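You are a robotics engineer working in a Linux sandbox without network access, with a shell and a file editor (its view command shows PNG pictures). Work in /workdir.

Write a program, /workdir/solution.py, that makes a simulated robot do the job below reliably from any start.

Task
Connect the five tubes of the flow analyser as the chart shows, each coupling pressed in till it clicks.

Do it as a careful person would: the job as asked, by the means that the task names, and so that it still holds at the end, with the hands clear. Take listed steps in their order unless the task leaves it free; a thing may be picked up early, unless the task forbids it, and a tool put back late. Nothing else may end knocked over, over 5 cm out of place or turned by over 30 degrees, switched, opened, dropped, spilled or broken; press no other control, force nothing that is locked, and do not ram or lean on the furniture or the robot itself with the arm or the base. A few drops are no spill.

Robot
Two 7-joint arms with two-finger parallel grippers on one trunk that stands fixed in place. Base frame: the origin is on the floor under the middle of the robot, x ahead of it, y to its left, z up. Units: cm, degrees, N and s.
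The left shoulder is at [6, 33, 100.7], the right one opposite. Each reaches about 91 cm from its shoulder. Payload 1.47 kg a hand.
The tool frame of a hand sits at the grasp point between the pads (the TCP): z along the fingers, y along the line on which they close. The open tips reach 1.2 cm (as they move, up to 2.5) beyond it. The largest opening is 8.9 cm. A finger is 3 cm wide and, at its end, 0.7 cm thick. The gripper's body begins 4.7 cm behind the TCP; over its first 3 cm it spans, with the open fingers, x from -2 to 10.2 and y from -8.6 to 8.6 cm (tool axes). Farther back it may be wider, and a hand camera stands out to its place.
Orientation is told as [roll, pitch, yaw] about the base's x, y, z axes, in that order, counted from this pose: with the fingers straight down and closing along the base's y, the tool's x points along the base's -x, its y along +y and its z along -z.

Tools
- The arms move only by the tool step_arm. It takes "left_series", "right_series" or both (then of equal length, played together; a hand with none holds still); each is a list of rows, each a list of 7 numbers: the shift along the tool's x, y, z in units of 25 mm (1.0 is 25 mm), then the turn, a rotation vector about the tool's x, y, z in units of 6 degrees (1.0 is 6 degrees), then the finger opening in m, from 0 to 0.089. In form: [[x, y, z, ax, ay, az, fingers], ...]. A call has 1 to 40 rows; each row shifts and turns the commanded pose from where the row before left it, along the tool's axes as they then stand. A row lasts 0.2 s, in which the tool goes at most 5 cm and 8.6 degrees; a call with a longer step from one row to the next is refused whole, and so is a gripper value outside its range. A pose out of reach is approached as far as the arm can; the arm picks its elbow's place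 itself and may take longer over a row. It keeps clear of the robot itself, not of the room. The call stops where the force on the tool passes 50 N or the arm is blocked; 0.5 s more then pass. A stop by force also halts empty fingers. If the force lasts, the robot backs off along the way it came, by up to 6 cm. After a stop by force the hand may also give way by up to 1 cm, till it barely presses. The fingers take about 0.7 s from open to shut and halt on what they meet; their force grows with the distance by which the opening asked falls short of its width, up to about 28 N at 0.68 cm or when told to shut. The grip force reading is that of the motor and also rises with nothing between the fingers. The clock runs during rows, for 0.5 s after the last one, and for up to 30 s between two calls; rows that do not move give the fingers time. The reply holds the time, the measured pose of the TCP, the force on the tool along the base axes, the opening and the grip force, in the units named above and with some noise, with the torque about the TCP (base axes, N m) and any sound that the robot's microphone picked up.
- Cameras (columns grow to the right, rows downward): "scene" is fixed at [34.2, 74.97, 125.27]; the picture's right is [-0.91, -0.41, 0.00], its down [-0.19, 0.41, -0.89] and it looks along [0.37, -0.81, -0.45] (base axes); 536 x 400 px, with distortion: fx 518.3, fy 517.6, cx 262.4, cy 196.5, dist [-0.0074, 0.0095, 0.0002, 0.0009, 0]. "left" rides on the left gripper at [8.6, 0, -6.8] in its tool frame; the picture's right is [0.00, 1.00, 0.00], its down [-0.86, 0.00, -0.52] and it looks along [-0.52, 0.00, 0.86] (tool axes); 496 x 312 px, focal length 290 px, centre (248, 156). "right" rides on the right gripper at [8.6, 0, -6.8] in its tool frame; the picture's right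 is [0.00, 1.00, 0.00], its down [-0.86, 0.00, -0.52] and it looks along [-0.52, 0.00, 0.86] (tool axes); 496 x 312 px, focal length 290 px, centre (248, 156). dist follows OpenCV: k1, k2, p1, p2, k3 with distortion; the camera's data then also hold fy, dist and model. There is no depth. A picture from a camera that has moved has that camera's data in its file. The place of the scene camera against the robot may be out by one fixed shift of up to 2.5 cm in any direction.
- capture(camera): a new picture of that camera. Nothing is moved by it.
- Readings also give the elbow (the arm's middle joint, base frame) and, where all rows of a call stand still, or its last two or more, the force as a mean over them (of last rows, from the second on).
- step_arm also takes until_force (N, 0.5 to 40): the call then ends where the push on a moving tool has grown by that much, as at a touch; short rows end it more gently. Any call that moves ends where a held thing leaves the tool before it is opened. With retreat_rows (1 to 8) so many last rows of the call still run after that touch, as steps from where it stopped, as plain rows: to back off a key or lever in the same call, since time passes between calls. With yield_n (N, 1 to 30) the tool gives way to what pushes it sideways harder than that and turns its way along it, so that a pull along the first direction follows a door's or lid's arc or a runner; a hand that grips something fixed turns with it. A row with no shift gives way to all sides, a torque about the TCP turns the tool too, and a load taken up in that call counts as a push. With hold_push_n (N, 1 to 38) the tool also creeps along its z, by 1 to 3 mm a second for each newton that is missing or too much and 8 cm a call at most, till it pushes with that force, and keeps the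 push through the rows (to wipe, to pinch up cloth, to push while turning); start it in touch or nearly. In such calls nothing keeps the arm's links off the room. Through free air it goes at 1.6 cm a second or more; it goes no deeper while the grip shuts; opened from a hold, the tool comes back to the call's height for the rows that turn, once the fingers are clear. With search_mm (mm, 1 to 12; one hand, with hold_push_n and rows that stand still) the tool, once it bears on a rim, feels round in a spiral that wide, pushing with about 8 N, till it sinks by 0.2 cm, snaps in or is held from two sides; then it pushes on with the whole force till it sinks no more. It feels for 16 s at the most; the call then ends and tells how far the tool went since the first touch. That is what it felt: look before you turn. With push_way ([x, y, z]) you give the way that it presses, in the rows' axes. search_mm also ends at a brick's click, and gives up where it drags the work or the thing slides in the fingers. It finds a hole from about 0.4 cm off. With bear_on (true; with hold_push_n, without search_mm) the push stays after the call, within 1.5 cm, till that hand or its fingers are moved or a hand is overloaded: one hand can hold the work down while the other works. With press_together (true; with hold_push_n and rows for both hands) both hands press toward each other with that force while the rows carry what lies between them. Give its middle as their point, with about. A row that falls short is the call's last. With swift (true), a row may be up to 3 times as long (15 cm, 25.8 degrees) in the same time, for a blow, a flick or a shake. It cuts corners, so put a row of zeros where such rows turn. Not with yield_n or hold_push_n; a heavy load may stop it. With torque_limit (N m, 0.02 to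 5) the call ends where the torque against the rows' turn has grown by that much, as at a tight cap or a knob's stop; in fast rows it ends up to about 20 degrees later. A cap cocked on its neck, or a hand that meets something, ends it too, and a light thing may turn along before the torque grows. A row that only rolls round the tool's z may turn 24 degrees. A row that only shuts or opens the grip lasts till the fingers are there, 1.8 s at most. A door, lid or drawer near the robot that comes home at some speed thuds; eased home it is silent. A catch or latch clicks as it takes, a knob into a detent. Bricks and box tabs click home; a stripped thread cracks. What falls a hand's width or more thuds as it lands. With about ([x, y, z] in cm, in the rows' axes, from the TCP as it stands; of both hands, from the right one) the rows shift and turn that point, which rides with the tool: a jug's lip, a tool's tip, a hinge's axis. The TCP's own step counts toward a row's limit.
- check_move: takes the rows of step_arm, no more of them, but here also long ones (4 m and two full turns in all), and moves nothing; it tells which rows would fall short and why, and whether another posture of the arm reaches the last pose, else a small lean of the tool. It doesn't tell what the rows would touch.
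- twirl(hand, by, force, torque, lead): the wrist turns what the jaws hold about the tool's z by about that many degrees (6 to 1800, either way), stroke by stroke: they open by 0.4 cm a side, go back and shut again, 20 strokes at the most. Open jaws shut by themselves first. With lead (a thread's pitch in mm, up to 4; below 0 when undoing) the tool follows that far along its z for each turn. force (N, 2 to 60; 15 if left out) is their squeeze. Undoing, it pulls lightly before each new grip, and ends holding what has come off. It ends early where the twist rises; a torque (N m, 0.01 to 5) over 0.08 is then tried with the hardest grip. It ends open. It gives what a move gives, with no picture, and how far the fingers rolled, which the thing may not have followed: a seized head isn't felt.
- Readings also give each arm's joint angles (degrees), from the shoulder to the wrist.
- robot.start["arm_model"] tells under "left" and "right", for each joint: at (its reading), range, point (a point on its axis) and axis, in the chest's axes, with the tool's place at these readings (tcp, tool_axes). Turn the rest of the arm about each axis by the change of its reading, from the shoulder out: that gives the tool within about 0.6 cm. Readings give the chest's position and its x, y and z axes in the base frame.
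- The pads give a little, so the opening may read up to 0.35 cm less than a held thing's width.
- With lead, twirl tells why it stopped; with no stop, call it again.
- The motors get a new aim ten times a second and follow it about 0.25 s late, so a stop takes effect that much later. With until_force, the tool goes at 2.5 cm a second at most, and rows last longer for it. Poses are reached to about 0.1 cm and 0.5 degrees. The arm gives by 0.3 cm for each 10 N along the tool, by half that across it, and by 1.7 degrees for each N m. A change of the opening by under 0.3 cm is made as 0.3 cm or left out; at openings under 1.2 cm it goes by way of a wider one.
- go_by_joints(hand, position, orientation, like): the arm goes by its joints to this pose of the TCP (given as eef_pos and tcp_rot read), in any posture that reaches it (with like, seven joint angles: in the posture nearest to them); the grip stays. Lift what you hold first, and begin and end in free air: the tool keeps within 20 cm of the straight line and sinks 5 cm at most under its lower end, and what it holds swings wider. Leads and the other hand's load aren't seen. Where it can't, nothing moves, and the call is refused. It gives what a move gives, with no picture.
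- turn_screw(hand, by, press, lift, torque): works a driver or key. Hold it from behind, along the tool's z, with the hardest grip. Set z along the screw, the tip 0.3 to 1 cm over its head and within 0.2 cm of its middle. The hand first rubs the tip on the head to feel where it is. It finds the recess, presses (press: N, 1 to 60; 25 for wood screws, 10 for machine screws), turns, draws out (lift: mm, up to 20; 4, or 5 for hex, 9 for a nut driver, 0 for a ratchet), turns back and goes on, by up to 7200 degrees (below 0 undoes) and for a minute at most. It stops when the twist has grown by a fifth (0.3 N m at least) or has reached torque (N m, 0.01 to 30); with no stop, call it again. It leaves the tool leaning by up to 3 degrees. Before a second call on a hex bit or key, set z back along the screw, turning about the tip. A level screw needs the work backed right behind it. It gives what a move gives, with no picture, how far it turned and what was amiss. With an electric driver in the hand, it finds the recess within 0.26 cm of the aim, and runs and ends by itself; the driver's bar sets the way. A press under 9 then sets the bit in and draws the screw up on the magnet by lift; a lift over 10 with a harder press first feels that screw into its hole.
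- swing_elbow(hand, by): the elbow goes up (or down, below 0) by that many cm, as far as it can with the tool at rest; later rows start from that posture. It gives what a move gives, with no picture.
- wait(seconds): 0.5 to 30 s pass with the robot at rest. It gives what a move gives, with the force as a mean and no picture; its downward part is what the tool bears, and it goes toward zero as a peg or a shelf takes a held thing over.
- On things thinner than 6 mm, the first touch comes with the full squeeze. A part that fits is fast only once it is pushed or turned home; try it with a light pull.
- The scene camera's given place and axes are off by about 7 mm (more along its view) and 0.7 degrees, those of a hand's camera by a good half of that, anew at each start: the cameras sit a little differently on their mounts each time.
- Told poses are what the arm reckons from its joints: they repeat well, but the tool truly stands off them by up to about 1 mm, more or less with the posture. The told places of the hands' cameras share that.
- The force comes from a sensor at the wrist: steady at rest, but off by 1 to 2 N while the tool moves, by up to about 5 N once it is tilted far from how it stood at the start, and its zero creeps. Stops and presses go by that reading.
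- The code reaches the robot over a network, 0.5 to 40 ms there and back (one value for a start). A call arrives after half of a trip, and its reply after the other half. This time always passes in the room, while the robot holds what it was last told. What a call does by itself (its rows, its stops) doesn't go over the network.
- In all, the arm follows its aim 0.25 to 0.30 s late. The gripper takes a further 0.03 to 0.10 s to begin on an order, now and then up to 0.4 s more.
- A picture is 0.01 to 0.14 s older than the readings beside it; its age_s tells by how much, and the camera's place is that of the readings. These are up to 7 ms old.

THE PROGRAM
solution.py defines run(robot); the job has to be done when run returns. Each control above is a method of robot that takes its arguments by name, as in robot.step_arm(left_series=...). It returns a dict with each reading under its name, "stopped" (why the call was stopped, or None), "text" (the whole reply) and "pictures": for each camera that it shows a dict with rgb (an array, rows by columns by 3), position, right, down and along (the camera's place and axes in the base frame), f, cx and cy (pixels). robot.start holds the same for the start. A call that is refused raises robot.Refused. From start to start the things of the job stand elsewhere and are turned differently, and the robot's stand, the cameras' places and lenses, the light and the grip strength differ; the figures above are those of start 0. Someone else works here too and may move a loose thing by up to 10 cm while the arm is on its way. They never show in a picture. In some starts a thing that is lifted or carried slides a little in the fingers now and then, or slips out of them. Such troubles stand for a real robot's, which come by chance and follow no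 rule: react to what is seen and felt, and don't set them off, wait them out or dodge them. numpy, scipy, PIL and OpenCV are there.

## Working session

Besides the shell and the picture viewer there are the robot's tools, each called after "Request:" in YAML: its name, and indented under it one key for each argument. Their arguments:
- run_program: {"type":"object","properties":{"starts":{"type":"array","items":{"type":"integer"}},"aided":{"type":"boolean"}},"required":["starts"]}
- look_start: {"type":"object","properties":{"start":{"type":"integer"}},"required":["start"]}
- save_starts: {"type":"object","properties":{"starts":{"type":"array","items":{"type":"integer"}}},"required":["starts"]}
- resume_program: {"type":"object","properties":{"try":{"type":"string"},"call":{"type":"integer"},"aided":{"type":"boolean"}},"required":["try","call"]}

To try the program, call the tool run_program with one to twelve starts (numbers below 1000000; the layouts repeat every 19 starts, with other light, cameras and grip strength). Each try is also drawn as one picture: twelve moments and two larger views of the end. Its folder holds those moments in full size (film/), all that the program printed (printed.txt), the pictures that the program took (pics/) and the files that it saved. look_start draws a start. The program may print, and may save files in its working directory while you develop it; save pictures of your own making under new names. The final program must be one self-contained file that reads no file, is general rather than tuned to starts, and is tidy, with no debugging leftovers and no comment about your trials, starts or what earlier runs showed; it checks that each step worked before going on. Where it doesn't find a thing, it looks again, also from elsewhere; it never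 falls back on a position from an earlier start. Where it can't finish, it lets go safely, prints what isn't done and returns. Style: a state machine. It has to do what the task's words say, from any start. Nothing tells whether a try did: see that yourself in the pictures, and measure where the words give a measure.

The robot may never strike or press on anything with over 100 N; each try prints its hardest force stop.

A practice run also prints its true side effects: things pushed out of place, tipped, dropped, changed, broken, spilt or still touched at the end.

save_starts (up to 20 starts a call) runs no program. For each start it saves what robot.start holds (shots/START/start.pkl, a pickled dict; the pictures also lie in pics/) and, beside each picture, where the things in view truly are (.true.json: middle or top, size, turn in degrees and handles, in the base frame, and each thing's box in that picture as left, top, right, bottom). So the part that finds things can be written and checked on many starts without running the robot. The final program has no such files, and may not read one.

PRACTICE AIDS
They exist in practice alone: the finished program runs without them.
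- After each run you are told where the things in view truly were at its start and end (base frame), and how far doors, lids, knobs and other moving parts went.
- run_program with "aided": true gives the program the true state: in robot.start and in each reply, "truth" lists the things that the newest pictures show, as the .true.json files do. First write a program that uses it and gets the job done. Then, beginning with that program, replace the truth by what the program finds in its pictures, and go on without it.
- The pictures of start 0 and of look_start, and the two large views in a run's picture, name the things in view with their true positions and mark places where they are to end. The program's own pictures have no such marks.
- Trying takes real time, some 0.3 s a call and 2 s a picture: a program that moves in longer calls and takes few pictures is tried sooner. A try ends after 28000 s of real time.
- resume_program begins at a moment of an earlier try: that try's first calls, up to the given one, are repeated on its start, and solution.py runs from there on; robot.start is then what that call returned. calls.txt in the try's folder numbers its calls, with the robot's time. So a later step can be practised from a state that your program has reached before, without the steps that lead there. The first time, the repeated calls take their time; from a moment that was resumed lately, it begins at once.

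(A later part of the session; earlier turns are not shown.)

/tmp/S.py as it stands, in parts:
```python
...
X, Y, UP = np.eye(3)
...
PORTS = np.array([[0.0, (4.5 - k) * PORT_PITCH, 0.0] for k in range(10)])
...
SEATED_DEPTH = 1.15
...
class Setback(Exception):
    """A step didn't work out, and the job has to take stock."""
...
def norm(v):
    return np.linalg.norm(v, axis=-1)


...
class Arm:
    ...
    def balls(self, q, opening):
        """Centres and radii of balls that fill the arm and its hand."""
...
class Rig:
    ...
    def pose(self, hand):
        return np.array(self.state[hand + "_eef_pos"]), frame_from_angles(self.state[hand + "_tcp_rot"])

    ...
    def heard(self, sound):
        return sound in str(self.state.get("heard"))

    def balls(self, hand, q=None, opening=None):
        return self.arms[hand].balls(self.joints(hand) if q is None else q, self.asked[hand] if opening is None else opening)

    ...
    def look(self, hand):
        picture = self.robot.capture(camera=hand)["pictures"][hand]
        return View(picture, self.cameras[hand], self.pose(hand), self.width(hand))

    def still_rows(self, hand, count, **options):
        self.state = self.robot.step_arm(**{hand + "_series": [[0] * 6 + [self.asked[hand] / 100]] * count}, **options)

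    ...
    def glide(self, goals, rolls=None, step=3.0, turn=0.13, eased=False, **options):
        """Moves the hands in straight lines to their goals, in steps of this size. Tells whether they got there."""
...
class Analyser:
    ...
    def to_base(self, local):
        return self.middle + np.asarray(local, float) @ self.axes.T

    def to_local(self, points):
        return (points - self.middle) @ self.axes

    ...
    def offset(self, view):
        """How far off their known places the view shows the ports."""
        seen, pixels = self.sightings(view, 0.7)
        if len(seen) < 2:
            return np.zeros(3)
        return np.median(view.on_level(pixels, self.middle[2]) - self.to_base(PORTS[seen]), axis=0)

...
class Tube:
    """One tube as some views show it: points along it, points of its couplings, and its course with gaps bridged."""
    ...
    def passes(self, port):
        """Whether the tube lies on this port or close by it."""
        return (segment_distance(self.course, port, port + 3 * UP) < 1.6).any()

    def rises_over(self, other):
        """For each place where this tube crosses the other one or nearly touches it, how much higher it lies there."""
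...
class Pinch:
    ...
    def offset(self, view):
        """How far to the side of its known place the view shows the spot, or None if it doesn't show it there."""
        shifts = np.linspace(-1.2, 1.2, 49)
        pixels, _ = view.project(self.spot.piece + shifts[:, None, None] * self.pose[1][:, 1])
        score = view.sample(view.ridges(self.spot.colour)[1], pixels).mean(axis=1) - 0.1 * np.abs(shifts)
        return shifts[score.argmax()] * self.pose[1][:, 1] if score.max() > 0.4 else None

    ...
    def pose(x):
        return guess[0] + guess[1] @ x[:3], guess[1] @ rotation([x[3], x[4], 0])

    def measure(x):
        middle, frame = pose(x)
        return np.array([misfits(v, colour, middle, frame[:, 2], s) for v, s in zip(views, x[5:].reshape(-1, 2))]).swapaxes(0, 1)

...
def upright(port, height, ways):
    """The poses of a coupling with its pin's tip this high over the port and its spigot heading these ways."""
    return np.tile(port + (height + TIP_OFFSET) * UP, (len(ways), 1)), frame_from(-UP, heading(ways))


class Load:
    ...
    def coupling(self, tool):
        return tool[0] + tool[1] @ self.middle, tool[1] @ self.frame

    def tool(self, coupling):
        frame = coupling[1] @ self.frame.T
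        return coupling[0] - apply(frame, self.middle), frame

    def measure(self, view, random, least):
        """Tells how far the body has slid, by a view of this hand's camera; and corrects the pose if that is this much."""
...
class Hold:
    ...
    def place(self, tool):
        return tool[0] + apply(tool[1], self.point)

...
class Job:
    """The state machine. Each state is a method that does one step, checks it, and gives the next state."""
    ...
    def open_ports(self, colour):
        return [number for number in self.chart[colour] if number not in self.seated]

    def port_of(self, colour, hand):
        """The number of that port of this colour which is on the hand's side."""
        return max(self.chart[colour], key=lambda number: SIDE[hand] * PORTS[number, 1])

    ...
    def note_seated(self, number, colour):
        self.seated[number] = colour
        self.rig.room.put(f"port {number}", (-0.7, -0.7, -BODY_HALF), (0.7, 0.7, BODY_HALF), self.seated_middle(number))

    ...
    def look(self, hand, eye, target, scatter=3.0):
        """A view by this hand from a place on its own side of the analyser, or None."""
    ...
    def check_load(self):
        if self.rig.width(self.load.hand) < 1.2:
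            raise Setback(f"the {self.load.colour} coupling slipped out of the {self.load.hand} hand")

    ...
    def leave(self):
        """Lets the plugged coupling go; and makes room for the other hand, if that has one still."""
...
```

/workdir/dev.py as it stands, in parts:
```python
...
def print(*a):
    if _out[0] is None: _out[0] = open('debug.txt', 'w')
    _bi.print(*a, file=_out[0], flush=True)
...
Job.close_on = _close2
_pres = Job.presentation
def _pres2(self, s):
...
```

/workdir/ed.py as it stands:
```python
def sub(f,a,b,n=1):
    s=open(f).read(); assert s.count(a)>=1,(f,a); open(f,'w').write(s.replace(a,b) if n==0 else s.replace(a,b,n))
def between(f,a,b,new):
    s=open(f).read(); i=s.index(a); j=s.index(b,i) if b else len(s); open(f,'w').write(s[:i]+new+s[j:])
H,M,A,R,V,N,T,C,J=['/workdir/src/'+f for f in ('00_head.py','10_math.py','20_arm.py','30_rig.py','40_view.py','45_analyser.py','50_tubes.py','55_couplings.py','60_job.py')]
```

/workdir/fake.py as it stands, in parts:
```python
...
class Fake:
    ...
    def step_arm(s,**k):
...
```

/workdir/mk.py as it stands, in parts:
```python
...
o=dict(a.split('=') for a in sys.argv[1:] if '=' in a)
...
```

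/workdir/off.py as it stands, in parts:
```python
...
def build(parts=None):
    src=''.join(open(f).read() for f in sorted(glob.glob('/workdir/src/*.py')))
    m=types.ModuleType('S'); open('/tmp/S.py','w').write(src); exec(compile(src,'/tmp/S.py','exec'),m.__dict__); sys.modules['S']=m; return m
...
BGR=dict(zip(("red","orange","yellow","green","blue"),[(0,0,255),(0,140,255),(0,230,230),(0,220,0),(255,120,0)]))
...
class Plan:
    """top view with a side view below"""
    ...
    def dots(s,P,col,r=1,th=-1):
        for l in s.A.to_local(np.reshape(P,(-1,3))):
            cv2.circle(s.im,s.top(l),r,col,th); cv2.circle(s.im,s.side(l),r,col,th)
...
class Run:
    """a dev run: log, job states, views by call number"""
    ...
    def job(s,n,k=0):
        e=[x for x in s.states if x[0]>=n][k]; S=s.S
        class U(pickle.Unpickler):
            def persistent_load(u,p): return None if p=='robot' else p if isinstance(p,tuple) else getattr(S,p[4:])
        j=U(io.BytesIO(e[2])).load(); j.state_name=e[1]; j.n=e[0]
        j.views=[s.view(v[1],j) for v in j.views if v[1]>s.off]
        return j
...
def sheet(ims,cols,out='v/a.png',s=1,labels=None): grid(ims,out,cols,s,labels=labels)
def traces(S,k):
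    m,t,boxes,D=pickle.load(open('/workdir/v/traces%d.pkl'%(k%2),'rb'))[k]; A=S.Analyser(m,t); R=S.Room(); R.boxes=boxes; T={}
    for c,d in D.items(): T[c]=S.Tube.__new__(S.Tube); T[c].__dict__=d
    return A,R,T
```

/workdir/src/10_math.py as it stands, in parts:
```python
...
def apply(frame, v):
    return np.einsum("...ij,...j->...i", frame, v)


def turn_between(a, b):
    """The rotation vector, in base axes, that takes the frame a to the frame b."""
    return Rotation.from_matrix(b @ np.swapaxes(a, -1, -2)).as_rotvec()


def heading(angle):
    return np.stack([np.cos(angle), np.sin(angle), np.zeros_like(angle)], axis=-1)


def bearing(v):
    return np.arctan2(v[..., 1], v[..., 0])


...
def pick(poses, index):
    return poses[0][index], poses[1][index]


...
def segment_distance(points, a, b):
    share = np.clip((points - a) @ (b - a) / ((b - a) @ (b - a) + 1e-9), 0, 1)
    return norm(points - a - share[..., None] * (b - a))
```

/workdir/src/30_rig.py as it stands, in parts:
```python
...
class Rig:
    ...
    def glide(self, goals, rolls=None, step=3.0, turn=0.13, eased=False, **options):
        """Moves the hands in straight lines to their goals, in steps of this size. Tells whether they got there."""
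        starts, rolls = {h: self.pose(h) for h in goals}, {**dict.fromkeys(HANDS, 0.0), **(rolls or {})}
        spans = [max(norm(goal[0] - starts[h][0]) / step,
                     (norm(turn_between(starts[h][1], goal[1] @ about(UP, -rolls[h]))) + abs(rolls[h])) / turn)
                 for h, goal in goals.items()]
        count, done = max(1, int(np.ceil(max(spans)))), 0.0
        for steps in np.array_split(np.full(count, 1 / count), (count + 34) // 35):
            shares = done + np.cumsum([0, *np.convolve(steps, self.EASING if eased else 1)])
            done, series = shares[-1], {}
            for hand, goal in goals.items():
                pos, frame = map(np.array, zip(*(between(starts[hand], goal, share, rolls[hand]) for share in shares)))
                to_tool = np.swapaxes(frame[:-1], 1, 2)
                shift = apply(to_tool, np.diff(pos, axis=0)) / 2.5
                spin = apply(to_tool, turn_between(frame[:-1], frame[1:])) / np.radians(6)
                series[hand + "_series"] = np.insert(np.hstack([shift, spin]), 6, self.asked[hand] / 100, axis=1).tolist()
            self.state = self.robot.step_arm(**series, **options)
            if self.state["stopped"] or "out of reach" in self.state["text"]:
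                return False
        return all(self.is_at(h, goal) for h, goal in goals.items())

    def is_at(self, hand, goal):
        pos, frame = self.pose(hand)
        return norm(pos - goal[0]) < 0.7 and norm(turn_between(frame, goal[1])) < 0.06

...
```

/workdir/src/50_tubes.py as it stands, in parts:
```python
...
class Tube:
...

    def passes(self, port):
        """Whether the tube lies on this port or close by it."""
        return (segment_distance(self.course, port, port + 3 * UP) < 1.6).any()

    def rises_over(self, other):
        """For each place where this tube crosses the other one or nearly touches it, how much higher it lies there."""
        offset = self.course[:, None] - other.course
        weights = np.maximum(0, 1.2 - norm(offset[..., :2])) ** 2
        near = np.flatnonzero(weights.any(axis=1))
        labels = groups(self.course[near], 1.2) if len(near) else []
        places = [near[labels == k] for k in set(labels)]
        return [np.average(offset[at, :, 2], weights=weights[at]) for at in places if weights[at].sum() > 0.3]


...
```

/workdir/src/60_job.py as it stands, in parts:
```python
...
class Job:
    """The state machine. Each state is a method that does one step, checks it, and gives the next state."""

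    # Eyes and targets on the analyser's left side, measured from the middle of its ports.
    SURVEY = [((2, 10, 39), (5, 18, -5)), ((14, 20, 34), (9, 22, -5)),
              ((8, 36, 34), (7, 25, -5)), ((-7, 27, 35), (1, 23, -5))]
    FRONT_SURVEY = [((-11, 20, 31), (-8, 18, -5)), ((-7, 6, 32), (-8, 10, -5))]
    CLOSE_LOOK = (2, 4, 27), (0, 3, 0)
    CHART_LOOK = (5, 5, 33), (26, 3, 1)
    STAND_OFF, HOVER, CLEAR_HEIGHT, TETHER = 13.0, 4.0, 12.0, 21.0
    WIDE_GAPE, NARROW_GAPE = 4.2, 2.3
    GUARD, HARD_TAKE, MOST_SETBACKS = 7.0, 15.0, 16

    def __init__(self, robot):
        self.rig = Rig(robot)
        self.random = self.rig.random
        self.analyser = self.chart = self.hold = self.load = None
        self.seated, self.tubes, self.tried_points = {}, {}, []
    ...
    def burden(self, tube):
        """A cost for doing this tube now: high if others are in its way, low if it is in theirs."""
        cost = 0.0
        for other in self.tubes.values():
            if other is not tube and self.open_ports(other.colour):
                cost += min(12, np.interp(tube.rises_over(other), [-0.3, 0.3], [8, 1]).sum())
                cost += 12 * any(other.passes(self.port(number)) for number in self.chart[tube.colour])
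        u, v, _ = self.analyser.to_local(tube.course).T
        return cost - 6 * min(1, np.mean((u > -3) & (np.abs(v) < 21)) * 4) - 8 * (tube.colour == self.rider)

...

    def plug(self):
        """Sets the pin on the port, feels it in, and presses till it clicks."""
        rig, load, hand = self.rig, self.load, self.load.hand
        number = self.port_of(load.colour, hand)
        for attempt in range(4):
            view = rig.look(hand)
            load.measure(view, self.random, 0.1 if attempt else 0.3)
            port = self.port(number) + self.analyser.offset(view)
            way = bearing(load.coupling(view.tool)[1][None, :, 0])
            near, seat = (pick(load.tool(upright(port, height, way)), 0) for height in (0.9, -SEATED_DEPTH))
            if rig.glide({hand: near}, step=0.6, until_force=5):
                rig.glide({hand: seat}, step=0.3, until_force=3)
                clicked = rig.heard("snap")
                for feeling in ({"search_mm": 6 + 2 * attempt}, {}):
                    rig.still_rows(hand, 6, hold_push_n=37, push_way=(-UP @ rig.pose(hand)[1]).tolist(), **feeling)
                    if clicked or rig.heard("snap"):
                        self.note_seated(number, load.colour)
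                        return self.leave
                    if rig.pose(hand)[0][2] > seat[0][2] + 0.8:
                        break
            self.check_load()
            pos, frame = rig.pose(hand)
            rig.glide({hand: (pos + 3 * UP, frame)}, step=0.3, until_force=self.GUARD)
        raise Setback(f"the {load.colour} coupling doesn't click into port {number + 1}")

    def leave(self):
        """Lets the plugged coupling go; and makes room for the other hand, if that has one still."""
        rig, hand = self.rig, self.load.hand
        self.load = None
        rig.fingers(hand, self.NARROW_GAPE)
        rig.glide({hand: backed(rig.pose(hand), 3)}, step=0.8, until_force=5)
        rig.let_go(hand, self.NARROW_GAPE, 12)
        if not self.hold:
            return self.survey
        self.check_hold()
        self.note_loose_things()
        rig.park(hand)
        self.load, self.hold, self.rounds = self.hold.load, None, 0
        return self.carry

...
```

View /workdir/v/a.png

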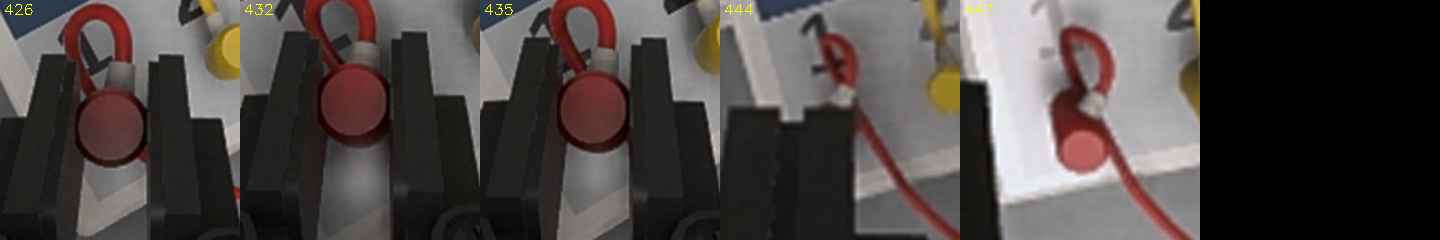

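```bash
cd /workdir && cat > t_loop.py <<'E'
from off import *
S=build(); ims=[]; lab=[]
for name in sys.argv[1:]:
    R=Run(S,name); done=set(); last=None
    for n,st,_ in R.states:
        if st not in('pinch','unplug'): continue
        j=R.job(n,[x[1] for x in R.states if x[0]>=n].index(st)); last=j
        for c,t in j.tubes.items():
            if j.open_ports(c) or c in done or not len(t.points): continue
            done.add(c); L=j.analyser.to_local(t.points); o=[]
            for k in range(10):
                if k in j.chart[c]: continue
                d=S.norm((L-S.PORTS[k])[:,:2]); i=np.argmin(d+np.maximum(0,L[:,2]-1.3))
                if d[i]<1.6: o.append('p%d%s d%.1f h%.1f'%(k+1,'*'*(k not in j.seated),d[i],L[i,2]))
            print(name,n,c,len(L),o)
    if last:
        P=Plan(last.analyser,S,-25,25,7,-10,15,18)
        for c,t in last.tubes.items(): P.dots(t.points,BGR[c],1); P.dots(t.body_points,BGR[c],2)
        P.dots(last.analyser.to_base(S.PORTS),(255,255,255),1); ims.append(P.im); lab.append(name)
sheet(ims,4,'v/b.png',1,lab)
E
python3 t_loop.py 018_start39 019_start0 019_start39 019_start42 020_start57 020_start59 020_start63
```

```text
018_start39 146 green 27 []
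018_start39 371 orange 40 []
018_start39 470 blue 111 []
019_start0 263 yellow 142 ['p6* d1.4 h3.5']
019_start0 363 red 43 []
019_start39 147 red 147 ['p3* d1.0 h0.2']
019_start39 254 blue 155 []
019_start42 154 blue 135 ['p4* d1.4 h0.2', 'p5* d1.0 h0.1']
019_start42 286 yellow 130 []
020_start57 134 yellow 141 ['p7* d1.2 h0.1']
020_start57 363 red 126 ['p2 d1.1 h3.6']
020_start57 485 green 115 []
020_start59 136 red 125 []
020_start59 276 green 117 ['p6* d0.9 h0.2']
020_start59 383 orange 96 []
020_start59 511 blue 131 []
020_start63 352 yellow 144 ['p4* d1.5 h1.6']
020_start63 460 red 102 []
```

View /workdir/v/b.png

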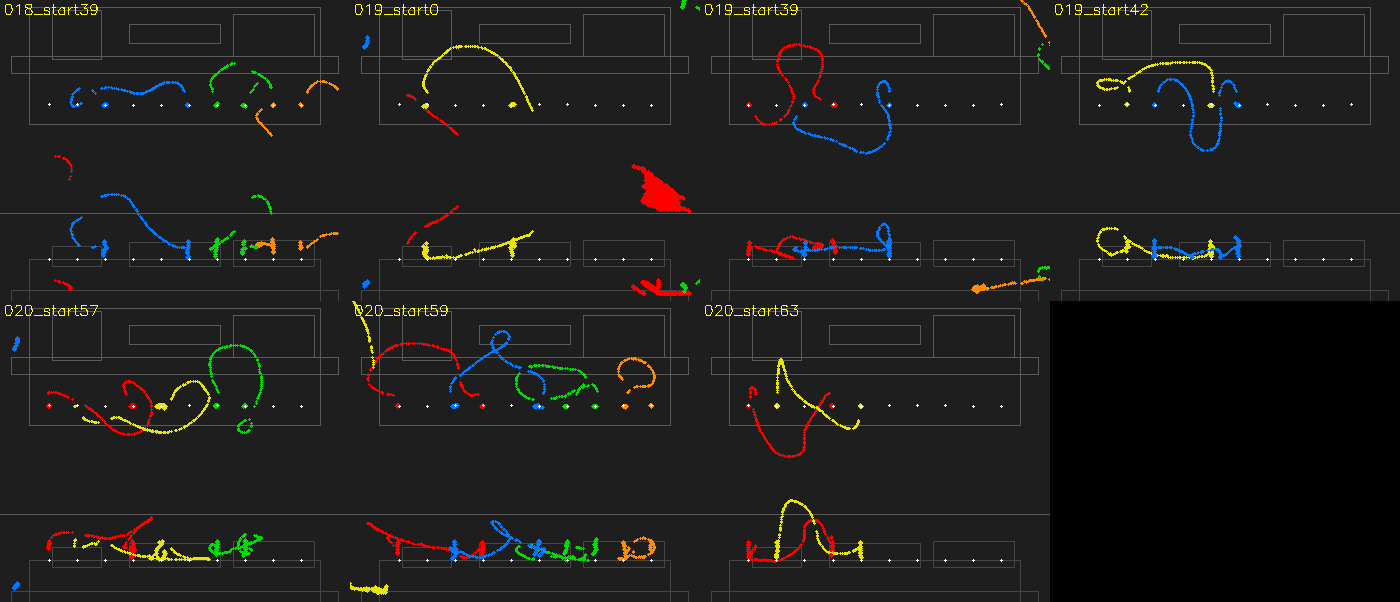

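```bash
cd /workdir && python3 - <<'E'
from ed import *
between(R,"            done, series = shares[-1], {}\n","        return all(self.is_at(h, goal)",'''            done = shares[-1]
            if not self.play({h: [between(starts[h], goal, share, rolls[h]) for share in shares] for h, goal in goals.items()},
                             **options):
                return False
''')
sub(R,"    def is_at(",'''    def play(self, ways, **options):
        """Moves each hand from the first of its poses through the others. Tells whether nothing stopped it."""
        series = {}
        for hand, poses in ways.items():
            pos, frame = map(np.array, zip(*poses))
            to_tool = np.swapaxes(frame[:-1], 1, 2)
            shift = apply(to_tool, np.diff(pos, axis=0)) / 2.5
            spin = apply(to_tool, turn_between(frame[:-1], frame[1:])) / np.radians(6)
            series[hand + "_series"] = np.insert(np.hstack([shift, spin]), 6, self.asked[hand] / 100, axis=1).tolist()
        self.state = self.robot.step_arm(**series, **options)
        return not (self.state["stopped"] or "out of reach" in self.state["text"])

    def is_at(''')
between(T,"    def passes(","    def rises_over(",'''    def distance(self, place):
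        """How far the tube stays from an upright coupling's axis at this place."""
        return segment_distance(self.course, place, place + 2 * UP).min(initial=np.inf)

''')
sub(J,"any(other.passes(self.port(number)) for number","any(other.distance(self.port(number)) < 1.6 for number")
between(J,"    def plug(self):","    def leave(self):",'''    def touch_down(self, place, way, depth):
        """Lowers the load's pin at this place till it touches, or is this deep. Tells whether it came near freely."""
        rig, load = self.rig, self.load
        near, low = (pick(load.tool(upright(place, height, way)), 0) for height in (0.9, -depth))
        free = rig.glide({load.hand: near}, step=0.6, until_force=5)
        if free:
            rig.glide({load.hand: low}, step=0.25, until_force=3)
        return free

    def clear_port(self, port, way, loops):
        """Runs the pin round the port, just over the panel, to push aside any tube that lies there."""
        rig, hand = self.rig, self.load.hand
        start = max(self.random.uniform(-np.pi, np.pi, 6),
                    key=lambda angle: min([1.5] + [loop.distance(port + self.SWEEP * heading(angle)) for loop in loops]))
        circle = self.SWEEP * heading(start + np.linspace(0, 2.7 * np.pi, 24))
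        if self.touch_down(port + circle[0], way, 0.4):
            pos, frame = rig.pose(hand)
            rig.play({hand: [(pos, frame)] + [(pos + 0.08 * UP + point - circle[0], frame) for point in circle]}, until_force=5)

    def plug(self):
        """Sets the pin on the port, feels it in, and presses till it clicks."""
        rig, load, hand = self.rig, self.load, self.load.hand
        number = self.port_of(load.colour, hand)
        loops = [tube for colour, tube in self.tubes.items() if not self.open_ports(colour)]
        for attempt in range(5):
            view = rig.look(hand)
            load.measure(view, self.random, 0.1 if attempt else 0.3)
            port = self.port(number) + self.analyser.offset(view)
            way = bearing(load.coupling(view.tool)[1][None, :, 0])
            if attempt or any(loop.distance(port) < 1.15 for loop in loops):
                self.clear_port(port, way, loops)
            if self.touch_down(port, way, SEATED_DEPTH):
                clicked = rig.heard("snap")
                rig.still_rows(hand, 6, hold_push_n=37, push_way=(-UP @ rig.pose(hand)[1]).tolist(), search_mm=6 + attempt)
                if clicked or rig.heard("snap"):
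                    self.note_seated(number, load.colour)
                    return self.leave
            self.check_load()
            pos, frame = rig.pose(hand)
            rig.glide({hand: (pos + 3 * UP, frame)}, step=0.3, until_force=20)
        raise Setback(f"the {load.colour} coupling doesn't click into port {number + 1}")

''')
sub(J,"STAND_OFF, HOVER, CLEAR_HEIGHT, TETHER = 13.0, 4.0, 12.0, 21.0","STAND_OFF, HOVER, CLEAR_HEIGHT, TETHER, SWEEP = 13.0, 4.0, 12.0, 21.0, 1.1")
sub('dev.py',"_pres = Job.presentation","""_mb = Job.approaches
def _mb2(self, start, ways):
    r = _mb(self, start, ways)
    if len(ways) == 48: print('     approach %.1f' % r[3].min())
    return r
Job.approaches = _mb2
_cp = Job.clear_port
def _cp2(self, *a):
    print('     CLEAR'); _cp(self, *a)
Job.clear_port = _cp2
if 'stir' in _FAULTS:
    _dist = Tube.distance
    _plug = Job.plug
    def plug(self):
        port = self.port(self.port_of(self.load.colour, self.load.hand))
        self.clear_port(port, bearing(self.load.coupling(self.rig.pose(self.load.hand))[1][None, :, 0]), [])
        pos, frame = self.rig.pose(self.load.hand); self.rig.glide({self.load.hand: (pos + 2 * UP, frame)})
        return _plug(self)
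    Job.plug = plug
if 'half' in _FAULTS:
    _carry = Job.carry
    def carry(self):
        if len(self.seated) == 1 and not getattr(self, 'faulted', 0): self.faulted = 1; raise Setback('FAULT')
        return _carry(self)
    Job.carry = carry
_pres = Job.presentation""")
E
cat mk.py; grep -n "def heading" -A3 src/10_math.py; cat fake.py | head -70
```

```text
"""python3 mk.py [final] [stop=NAME] [tmax=S] [setbacks=N] [resume=RUN:CALL]"""
import sys,glob,pickle,zlib,base64
o=dict(a.split('=') for a in sys.argv[1:] if '=' in a)
src=''.join(open(f).read() for f in sorted(glob.glob('/workdir/src/*.py')))
if 'final' not in sys.argv:
    res=''
    if 'resume' in o:
        d,n=o['resume'].split(':'); f=open(sorted(glob.glob('/workdir/runs/%s*'%d))[0]+'/states.pkl','rb'); L=[]
        while True:
            try: L.append(pickle.load(f))
            except EOFError: break
        e=[x for x in L if x[0]==int(n)][int(o.get('k',0))]; print('resume at',e[:2]); res=base64.b64encode(zlib.compress(pickle.dumps(e))).decode()
    src+=open('/workdir/dev.py').read()+'_STOP, _TMAX, _SETBACKS = %r, %s, %s\n_RESUME = %r\n'%(o.get('stop'),o.get('tmax',4000),o.get('setbacks',99),res)
compile(src,'s','exec'); open('/workdir/solution.py','w').write(src); print(len(src.splitlines()),'lines')
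36:def heading(angle):
37-    return np.stack([np.cos(angle), np.sin(angle), np.zeros_like(angle)], axis=-1)
38-
39-
"""kinematic dry run of the planners: python3 fake.py layouts..."""
from off import *
import time,traceback
S=build(); np.set_printoptions(suppress=True,linewidth=200,precision=1)
class Fake:
    class Refused(Exception): pass
    def __init__(s,st):
        s.start=dict(st); s.st=dict(st); s.t=0; s.arms=S.Rig(s).arms; s.q={h:np.radians(st[h+'_joint angles']) for h in S.HANDS}; s.shut=lambda h:0; s.mingap=99
    def reply(s,**k):
        for h in S.HANDS:
            p,f,_,_=s.arms[h].forward(s.q[h][None]); s.st[h+'_eef_pos']=p[0].tolist(); s.st[h+'_tcp_rot']=S.angles_from_frame(f[0]).tolist(); s.st[h+'_joint angles']=np.degrees(s.q[h]).tolist()
        return {**s.st,'stopped':None,'text':'','heard':None,'t':s.t,**k}
    def go_by_joints(s,hand,like,**k):
        if like[5]<-20: print('   J6',round(like[5]))
        s.q[hand]=np.radians(like); s.t+=2.3; return s.reply()
    def step_arm(s,**k):
        text=''; dt=0
        for h in S.HANDS:
            rows=k.get(h+'_series')
            if not rows: continue
            p,f,_,_=s.arms[h].forward(s.q[h][None]); d=0.5
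            for r in rows:
                assert S.norm(np.array(r[:3]))<=2 and S.norm(np.array(r[3:6]))<=1.43,r
                p=p+f[0]@r[:3]*2.5; f=f@S.rotation(np.radians(6)*np.array(r[3:6])); d+=max(0.2,S.norm(np.array(r[:3])) if 'until_force' in k else 0)
                q,ok=s.arms[h].inverse(p,f,s.q[h][None],5); s.q[h]=q[0]
                if not ok[0]: text='out of reach'; print('   OUT OF REACH',h); break
            s.st[h+'_gripper_width']=s.shut(h) if r[6]==0 else r[6]*100; dt=max(dt,d)
        s.t+=dt
        return s.reply(text=text,heard='snap' if 'search_mm' in k else None)
class Dummy:
    def __init__(s,rig,h): s.tool=rig.pose(h); s.eye=s.tool[0]+s.tool[1]@S.CAMERA_AT
S.Rig.look=lambda s,h:Dummy(s,h)
S.Pinch.offset=lambda s,v:np.zeros(3); S.Load.measure=lambda s,*v:0; S.Analyser.offset=lambda s,v:np.zeros(3)
S.fit_body=lambda v,c,g,s:(g,[1]); S.pin_evidence=lambda *a:1; S.oriented=lambda v,c,k:(k,5)
HOOK=None
def emptied(t):
    E=S.Tube.__new__(S.Tube); E.points=E.body_points=np.zeros((0,3)); E.bodies=[]; E.colour=t.colour; return E
def trial(k,seed=0,verbose=1):
    st,V,A=calibrated(S,k); r=Fake(st); job=S.Job(r); rig=job.rig; job.analyser=A; rig.room.boxes.update(room_of(S,V,A).boxes); rnd=np.random.default_rng(seed)
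    job.chart=dict(red=(0,3),yellow=(1,4),blue=(2,5),green=(6,7),orange=(8,9)); W=[V[i] for i in (0,1,4,5,6,9,10,11)]
    T=traces(S,k)[2]; E=S.Tube.__new__(S.Tube); E.points=E.body_points=np.zeros((0,3)); E.bodies=[]; E.colour='red'; job.trace=lambda:job.present; job.trace.__name__='trace'
    def survey():
        if len(job.seated)==10: return job.finish
        n=[job.look(h,*p) for h in S.HANDS for p in job.SURVEY]
        if not job.seated and verbose: print('  eyes',[None if v is None else A.to_local(v.eye).round().astype(int).tolist() for v in n])
        job.tubes={c:t if job.open_ports(c) else emptied(t) for c,t in T.items()}; job.note_loose_things(); return job.pinch
    job.survey=survey
    rest={}
    def truth():
        h=job.hold; end=h.ends[0]; tool=rig.pose(h.hand); key=(id(h),end[1]); keep.append(h)
        if key not in rest:
            side,L=end; d=S.unit(side+rnd.normal(0,0.3,3))
            pin=S.about(d,np.array(rnd.choice([-1,1])*np.pi/2+rnd.normal(0,0.5 if L<9 else 3)))@S.UP
            f=S.frame_from(pin-(pin@d)*d,-d); f=S.rotation(rnd.normal(0,0.3,3))@f
            rest[key]=d,f,(L+1.35-h.stub(L))*rnd.uniform(0.8,1),rnd.uniform(4.8,7.5)
        d,f,reach,ell=rest[key]; d=tool[1]@d; l=S.unit(d-(reach/ell)**2*S.UP)
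        return h.joint(tool,end)+reach*l,S.tipping(d,l)@tool[1]@f
    keep=[]
    S.find_couplings=lambda *a:[(truth(),5,3)]
    costs=[]; _p=job.presentation
    def pres(s):
        r=_p(s); costs.extend([stay[0],r[0]]); return r
    stay=[0]; _t=job.takes
    def takes(c,h,s):
        r=_t(c,h,s)
        if len(s)==150: stay[0]=r[0].min()
        return r
    job.takes=takes
    job.presentation=pres
    spent={}; state=survey; o=[]; cur=['']
```

```bash
cd /workdir && sed -n 70,110p fake.py; python3 - <<'E'
from ed import *
sub('fake.py',"S.fit_body=lambda v,c,g,s:","S.fit_body=lambda v,c,g,s,slack=0:")
sub('fake.py',"E.points=E.body_points=np.zeros((0,3)); E.bodies=[]; E.colour=t.colour","E.course=E.points=E.body_points=np.zeros((0,3)); E.bodies=[]; E.colour=t.colour")
sub('off.py',"T[c].__dict__=d\n","T[c].__dict__=d; T[c].course=T[c].balls()[:,:3]\n")
sub('mk.py',"'_STOP, _TMAX","'_STOP, _TMAX")
sub('mk.py',"src+=open('/workdir/dev.py').read()+","src+='_FAULTS = %r\\n'%o.get('faults','')+open('/workdir/dev.py').read()+")
E
export OMP_NUM_THREADS=1; (python3 fake.py 3 > /tmp/f0.txt 2>&1 &  python3 fake.py 6 > /tmp/f1.txt 2>&1; wait); cut -c1-260 /tmp/f0.txt /tmp/f1.txt | tail -30
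```

```text
    spent={}; state=survey; o=[]; cur=['']
    def shut(h):
        if job.load and job.load.hand==h: return 1.5
        if job.hold and job.hold.hand==h: return 1.5 if job.hold.load else 0.3
        return {'pinch':0.3,'take':1.5}.get(cur[0],0)
    r.shut=shut
    while state:
        name=cur[0]=state.__name__; t=time.time(); t0=r.t; before=job.coupling
        if HOOK: HOOK(name,job,r)
        try: state=state()
        except S.Setback as e:
            o.append('\n     SETBACK(%s) %s\n   '%(name,e)); job.setbacks+=1; c=(job.load or job.hold); state=job.recover
            if c is None: break
            for n in job.chart[c.colour]: job.note_seated(n,c.colour)
        spent[name]=spent.get(name,0)+r.t-t0
        if name=='inspect' and job.coupling and before: o.append('d%.0f/%.0f°'%(S.norm(job.coupling[0]-before[0]),np.degrees(S.norm(S.turn_between(before[1],job.coupling[1])))))
        if name=='pinch' and job.hold: o.append('\n   %s %s %.0f:'%(job.hold.colour,job.hold.hand,job.hold.ends[-1][1]))
        if name=='inspect' and job.coupling: o.append('L%.0f/%.0f°'%(job.hold.ends[0][1],np.degrees(np.arccos(-job.coupling[1][2,2]))))
        if name=='present': o.append('P%.0f(%s)'%(time.time()-t,','.join('%.0f'%c for c in costs))); costs.clear()
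        if name in('ease','change_ends','try_again'): o.append(name.upper())
        if name=='take' and job.load: o.append('take%s s%.0f%s'%((A.to_local(job.load.coupling(rig.pose(job.load.hand))[0])-S.PORTS[job.port_of(job.load.colour,job.load.hand)]).round().astype(int).tolist(),np.degrees(np.arctan2(-job.load.frame[0,2],job.load.frame[2,2])),'+' if job.load.frame[0,0]>0 else '-'))
        if name=='plug' and job.load: o.append('way%.0f%s'%(np.degrees(S.bearing(job.load.coupling(rig.pose(job.load.hand))[1][:,0])),'e' if job.hold else ''))
    print(k,' '.join(o),'\n   t',round(r.t),{k:round(v) for k,v in spent.items()})
if __name__=='__main__':
    for k in sys.argv[1:]:
        t=time.time(); trial(int(k)); print('   real',round(time.time()-t))
  eyes [[2, 10, 39], [14, 20, 34], [8, 36, 34], [-7, 27, 35], [2, -10, 39], [14, -20, 34], [8, -36, 34], [-7, -27, 35]]
All five tubes are connected.
3 
   red left 20: L10/96° P2(9,5) d1/10° L10/70° P1() take[-2, -8, 29] s3- L31/99° P2(inf,8) d1/3° L31/99° P1() take[-3, -20, 14] s-20+ way22e way0 
   yellow left 22: L8/43° P2(inf,2) d1/13° L8/22° P1() take[0, -2, 37] s37+ L31/84° P2(inf,4) d0/4° L31/83° P1() take[3, -7, 16] s14- way45e way53 
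   blue left 25: L5/80° P2(9,3) d0/3° L5/32° P1() take[1, 0, 40] s43+ L31/99° P2(inf,6) d0/12° L31/99° P1() take[2, -9, 22] s-14+ way52e way38 
   orange right 24: L6/48° P2(6,3) d0/4° L6/27° P1() take[-3, 9, 29] s37+ L31/75° P2(inf,4) d1/15° L31/74° P1() take[-3, 13, 19] s20- way-45e way-75 
   green right 21: L9/66° P1() take[0, 2, 28] s26+ L31/112° P3(inf,7) d1/12° L31/111° P1() take[0, 13, 13] s20- way-23e way-8 
   t 878 {'survey': 108, 'pinch': 61, 'lift': 76, 'dangle': 40, 'inspect': 170, 'trace': 0, 'present': 45, 'take': 95, 'hand_over': 41, 'carry': 93, 'plug': 57, 'leave': 90, 'finish': 2}
   real 77
  eyes [[2, 10, 39], [14, 20, 34], [8, 36, 34], [-7, 27, 35], [2, -10, 39], [14, -20, 34], [8, -36, 34], [-7, -27, 35]]
All five tubes are connected.
6 
   orange right 25: L5/76° P2(inf,7) d1/10° L5/96° P0() take[-2, 11, 44] s49+ L31/71° P1() take[-2, 10, 15] s3+ way-7e EASE EASE EASE 
     SETBACK(ease) the left hand has no way to port 9
    EASE 
   green right 27: L27/77° P2(inf,5) d0/9° L27/78° P1() take[0, 2, 16] s32+ L31/87° P1() take[1, 4, 13] s-9+ way-15e way-60 
   yellow left 25: L5/10° P2(inf,5) d0/1° L5/27° P1() take[-2, 10, 33] s54+ L31/101° P2(inf,7) d0/4° L31/103° P1() take[0, -5, 20] s60- way83e way45 
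   red left 25: L5/104° P1() take[-1, -2, 33] s-3+ L31/84° P1() take[-1, -10, 15] s9- way38e way8 
   blue left 23: L7/132° P1() take[0, 10, 31] s-9+ L31/118° P1() take[2, -5, 11] s43- EASE way90e way-7 
   t 847 {'survey': 103, 'pinch': 60, 'lift': 79, 'dangle': 40, 'inspect': 126, 'trace': 0, 'present': 30, 'take': 109, 'hand_over': 50, 'carry': 83, 'plug': 52, 'leave': 81, 'ease': 21, 'recover': 11, 'finish': 2}
   real 67
```

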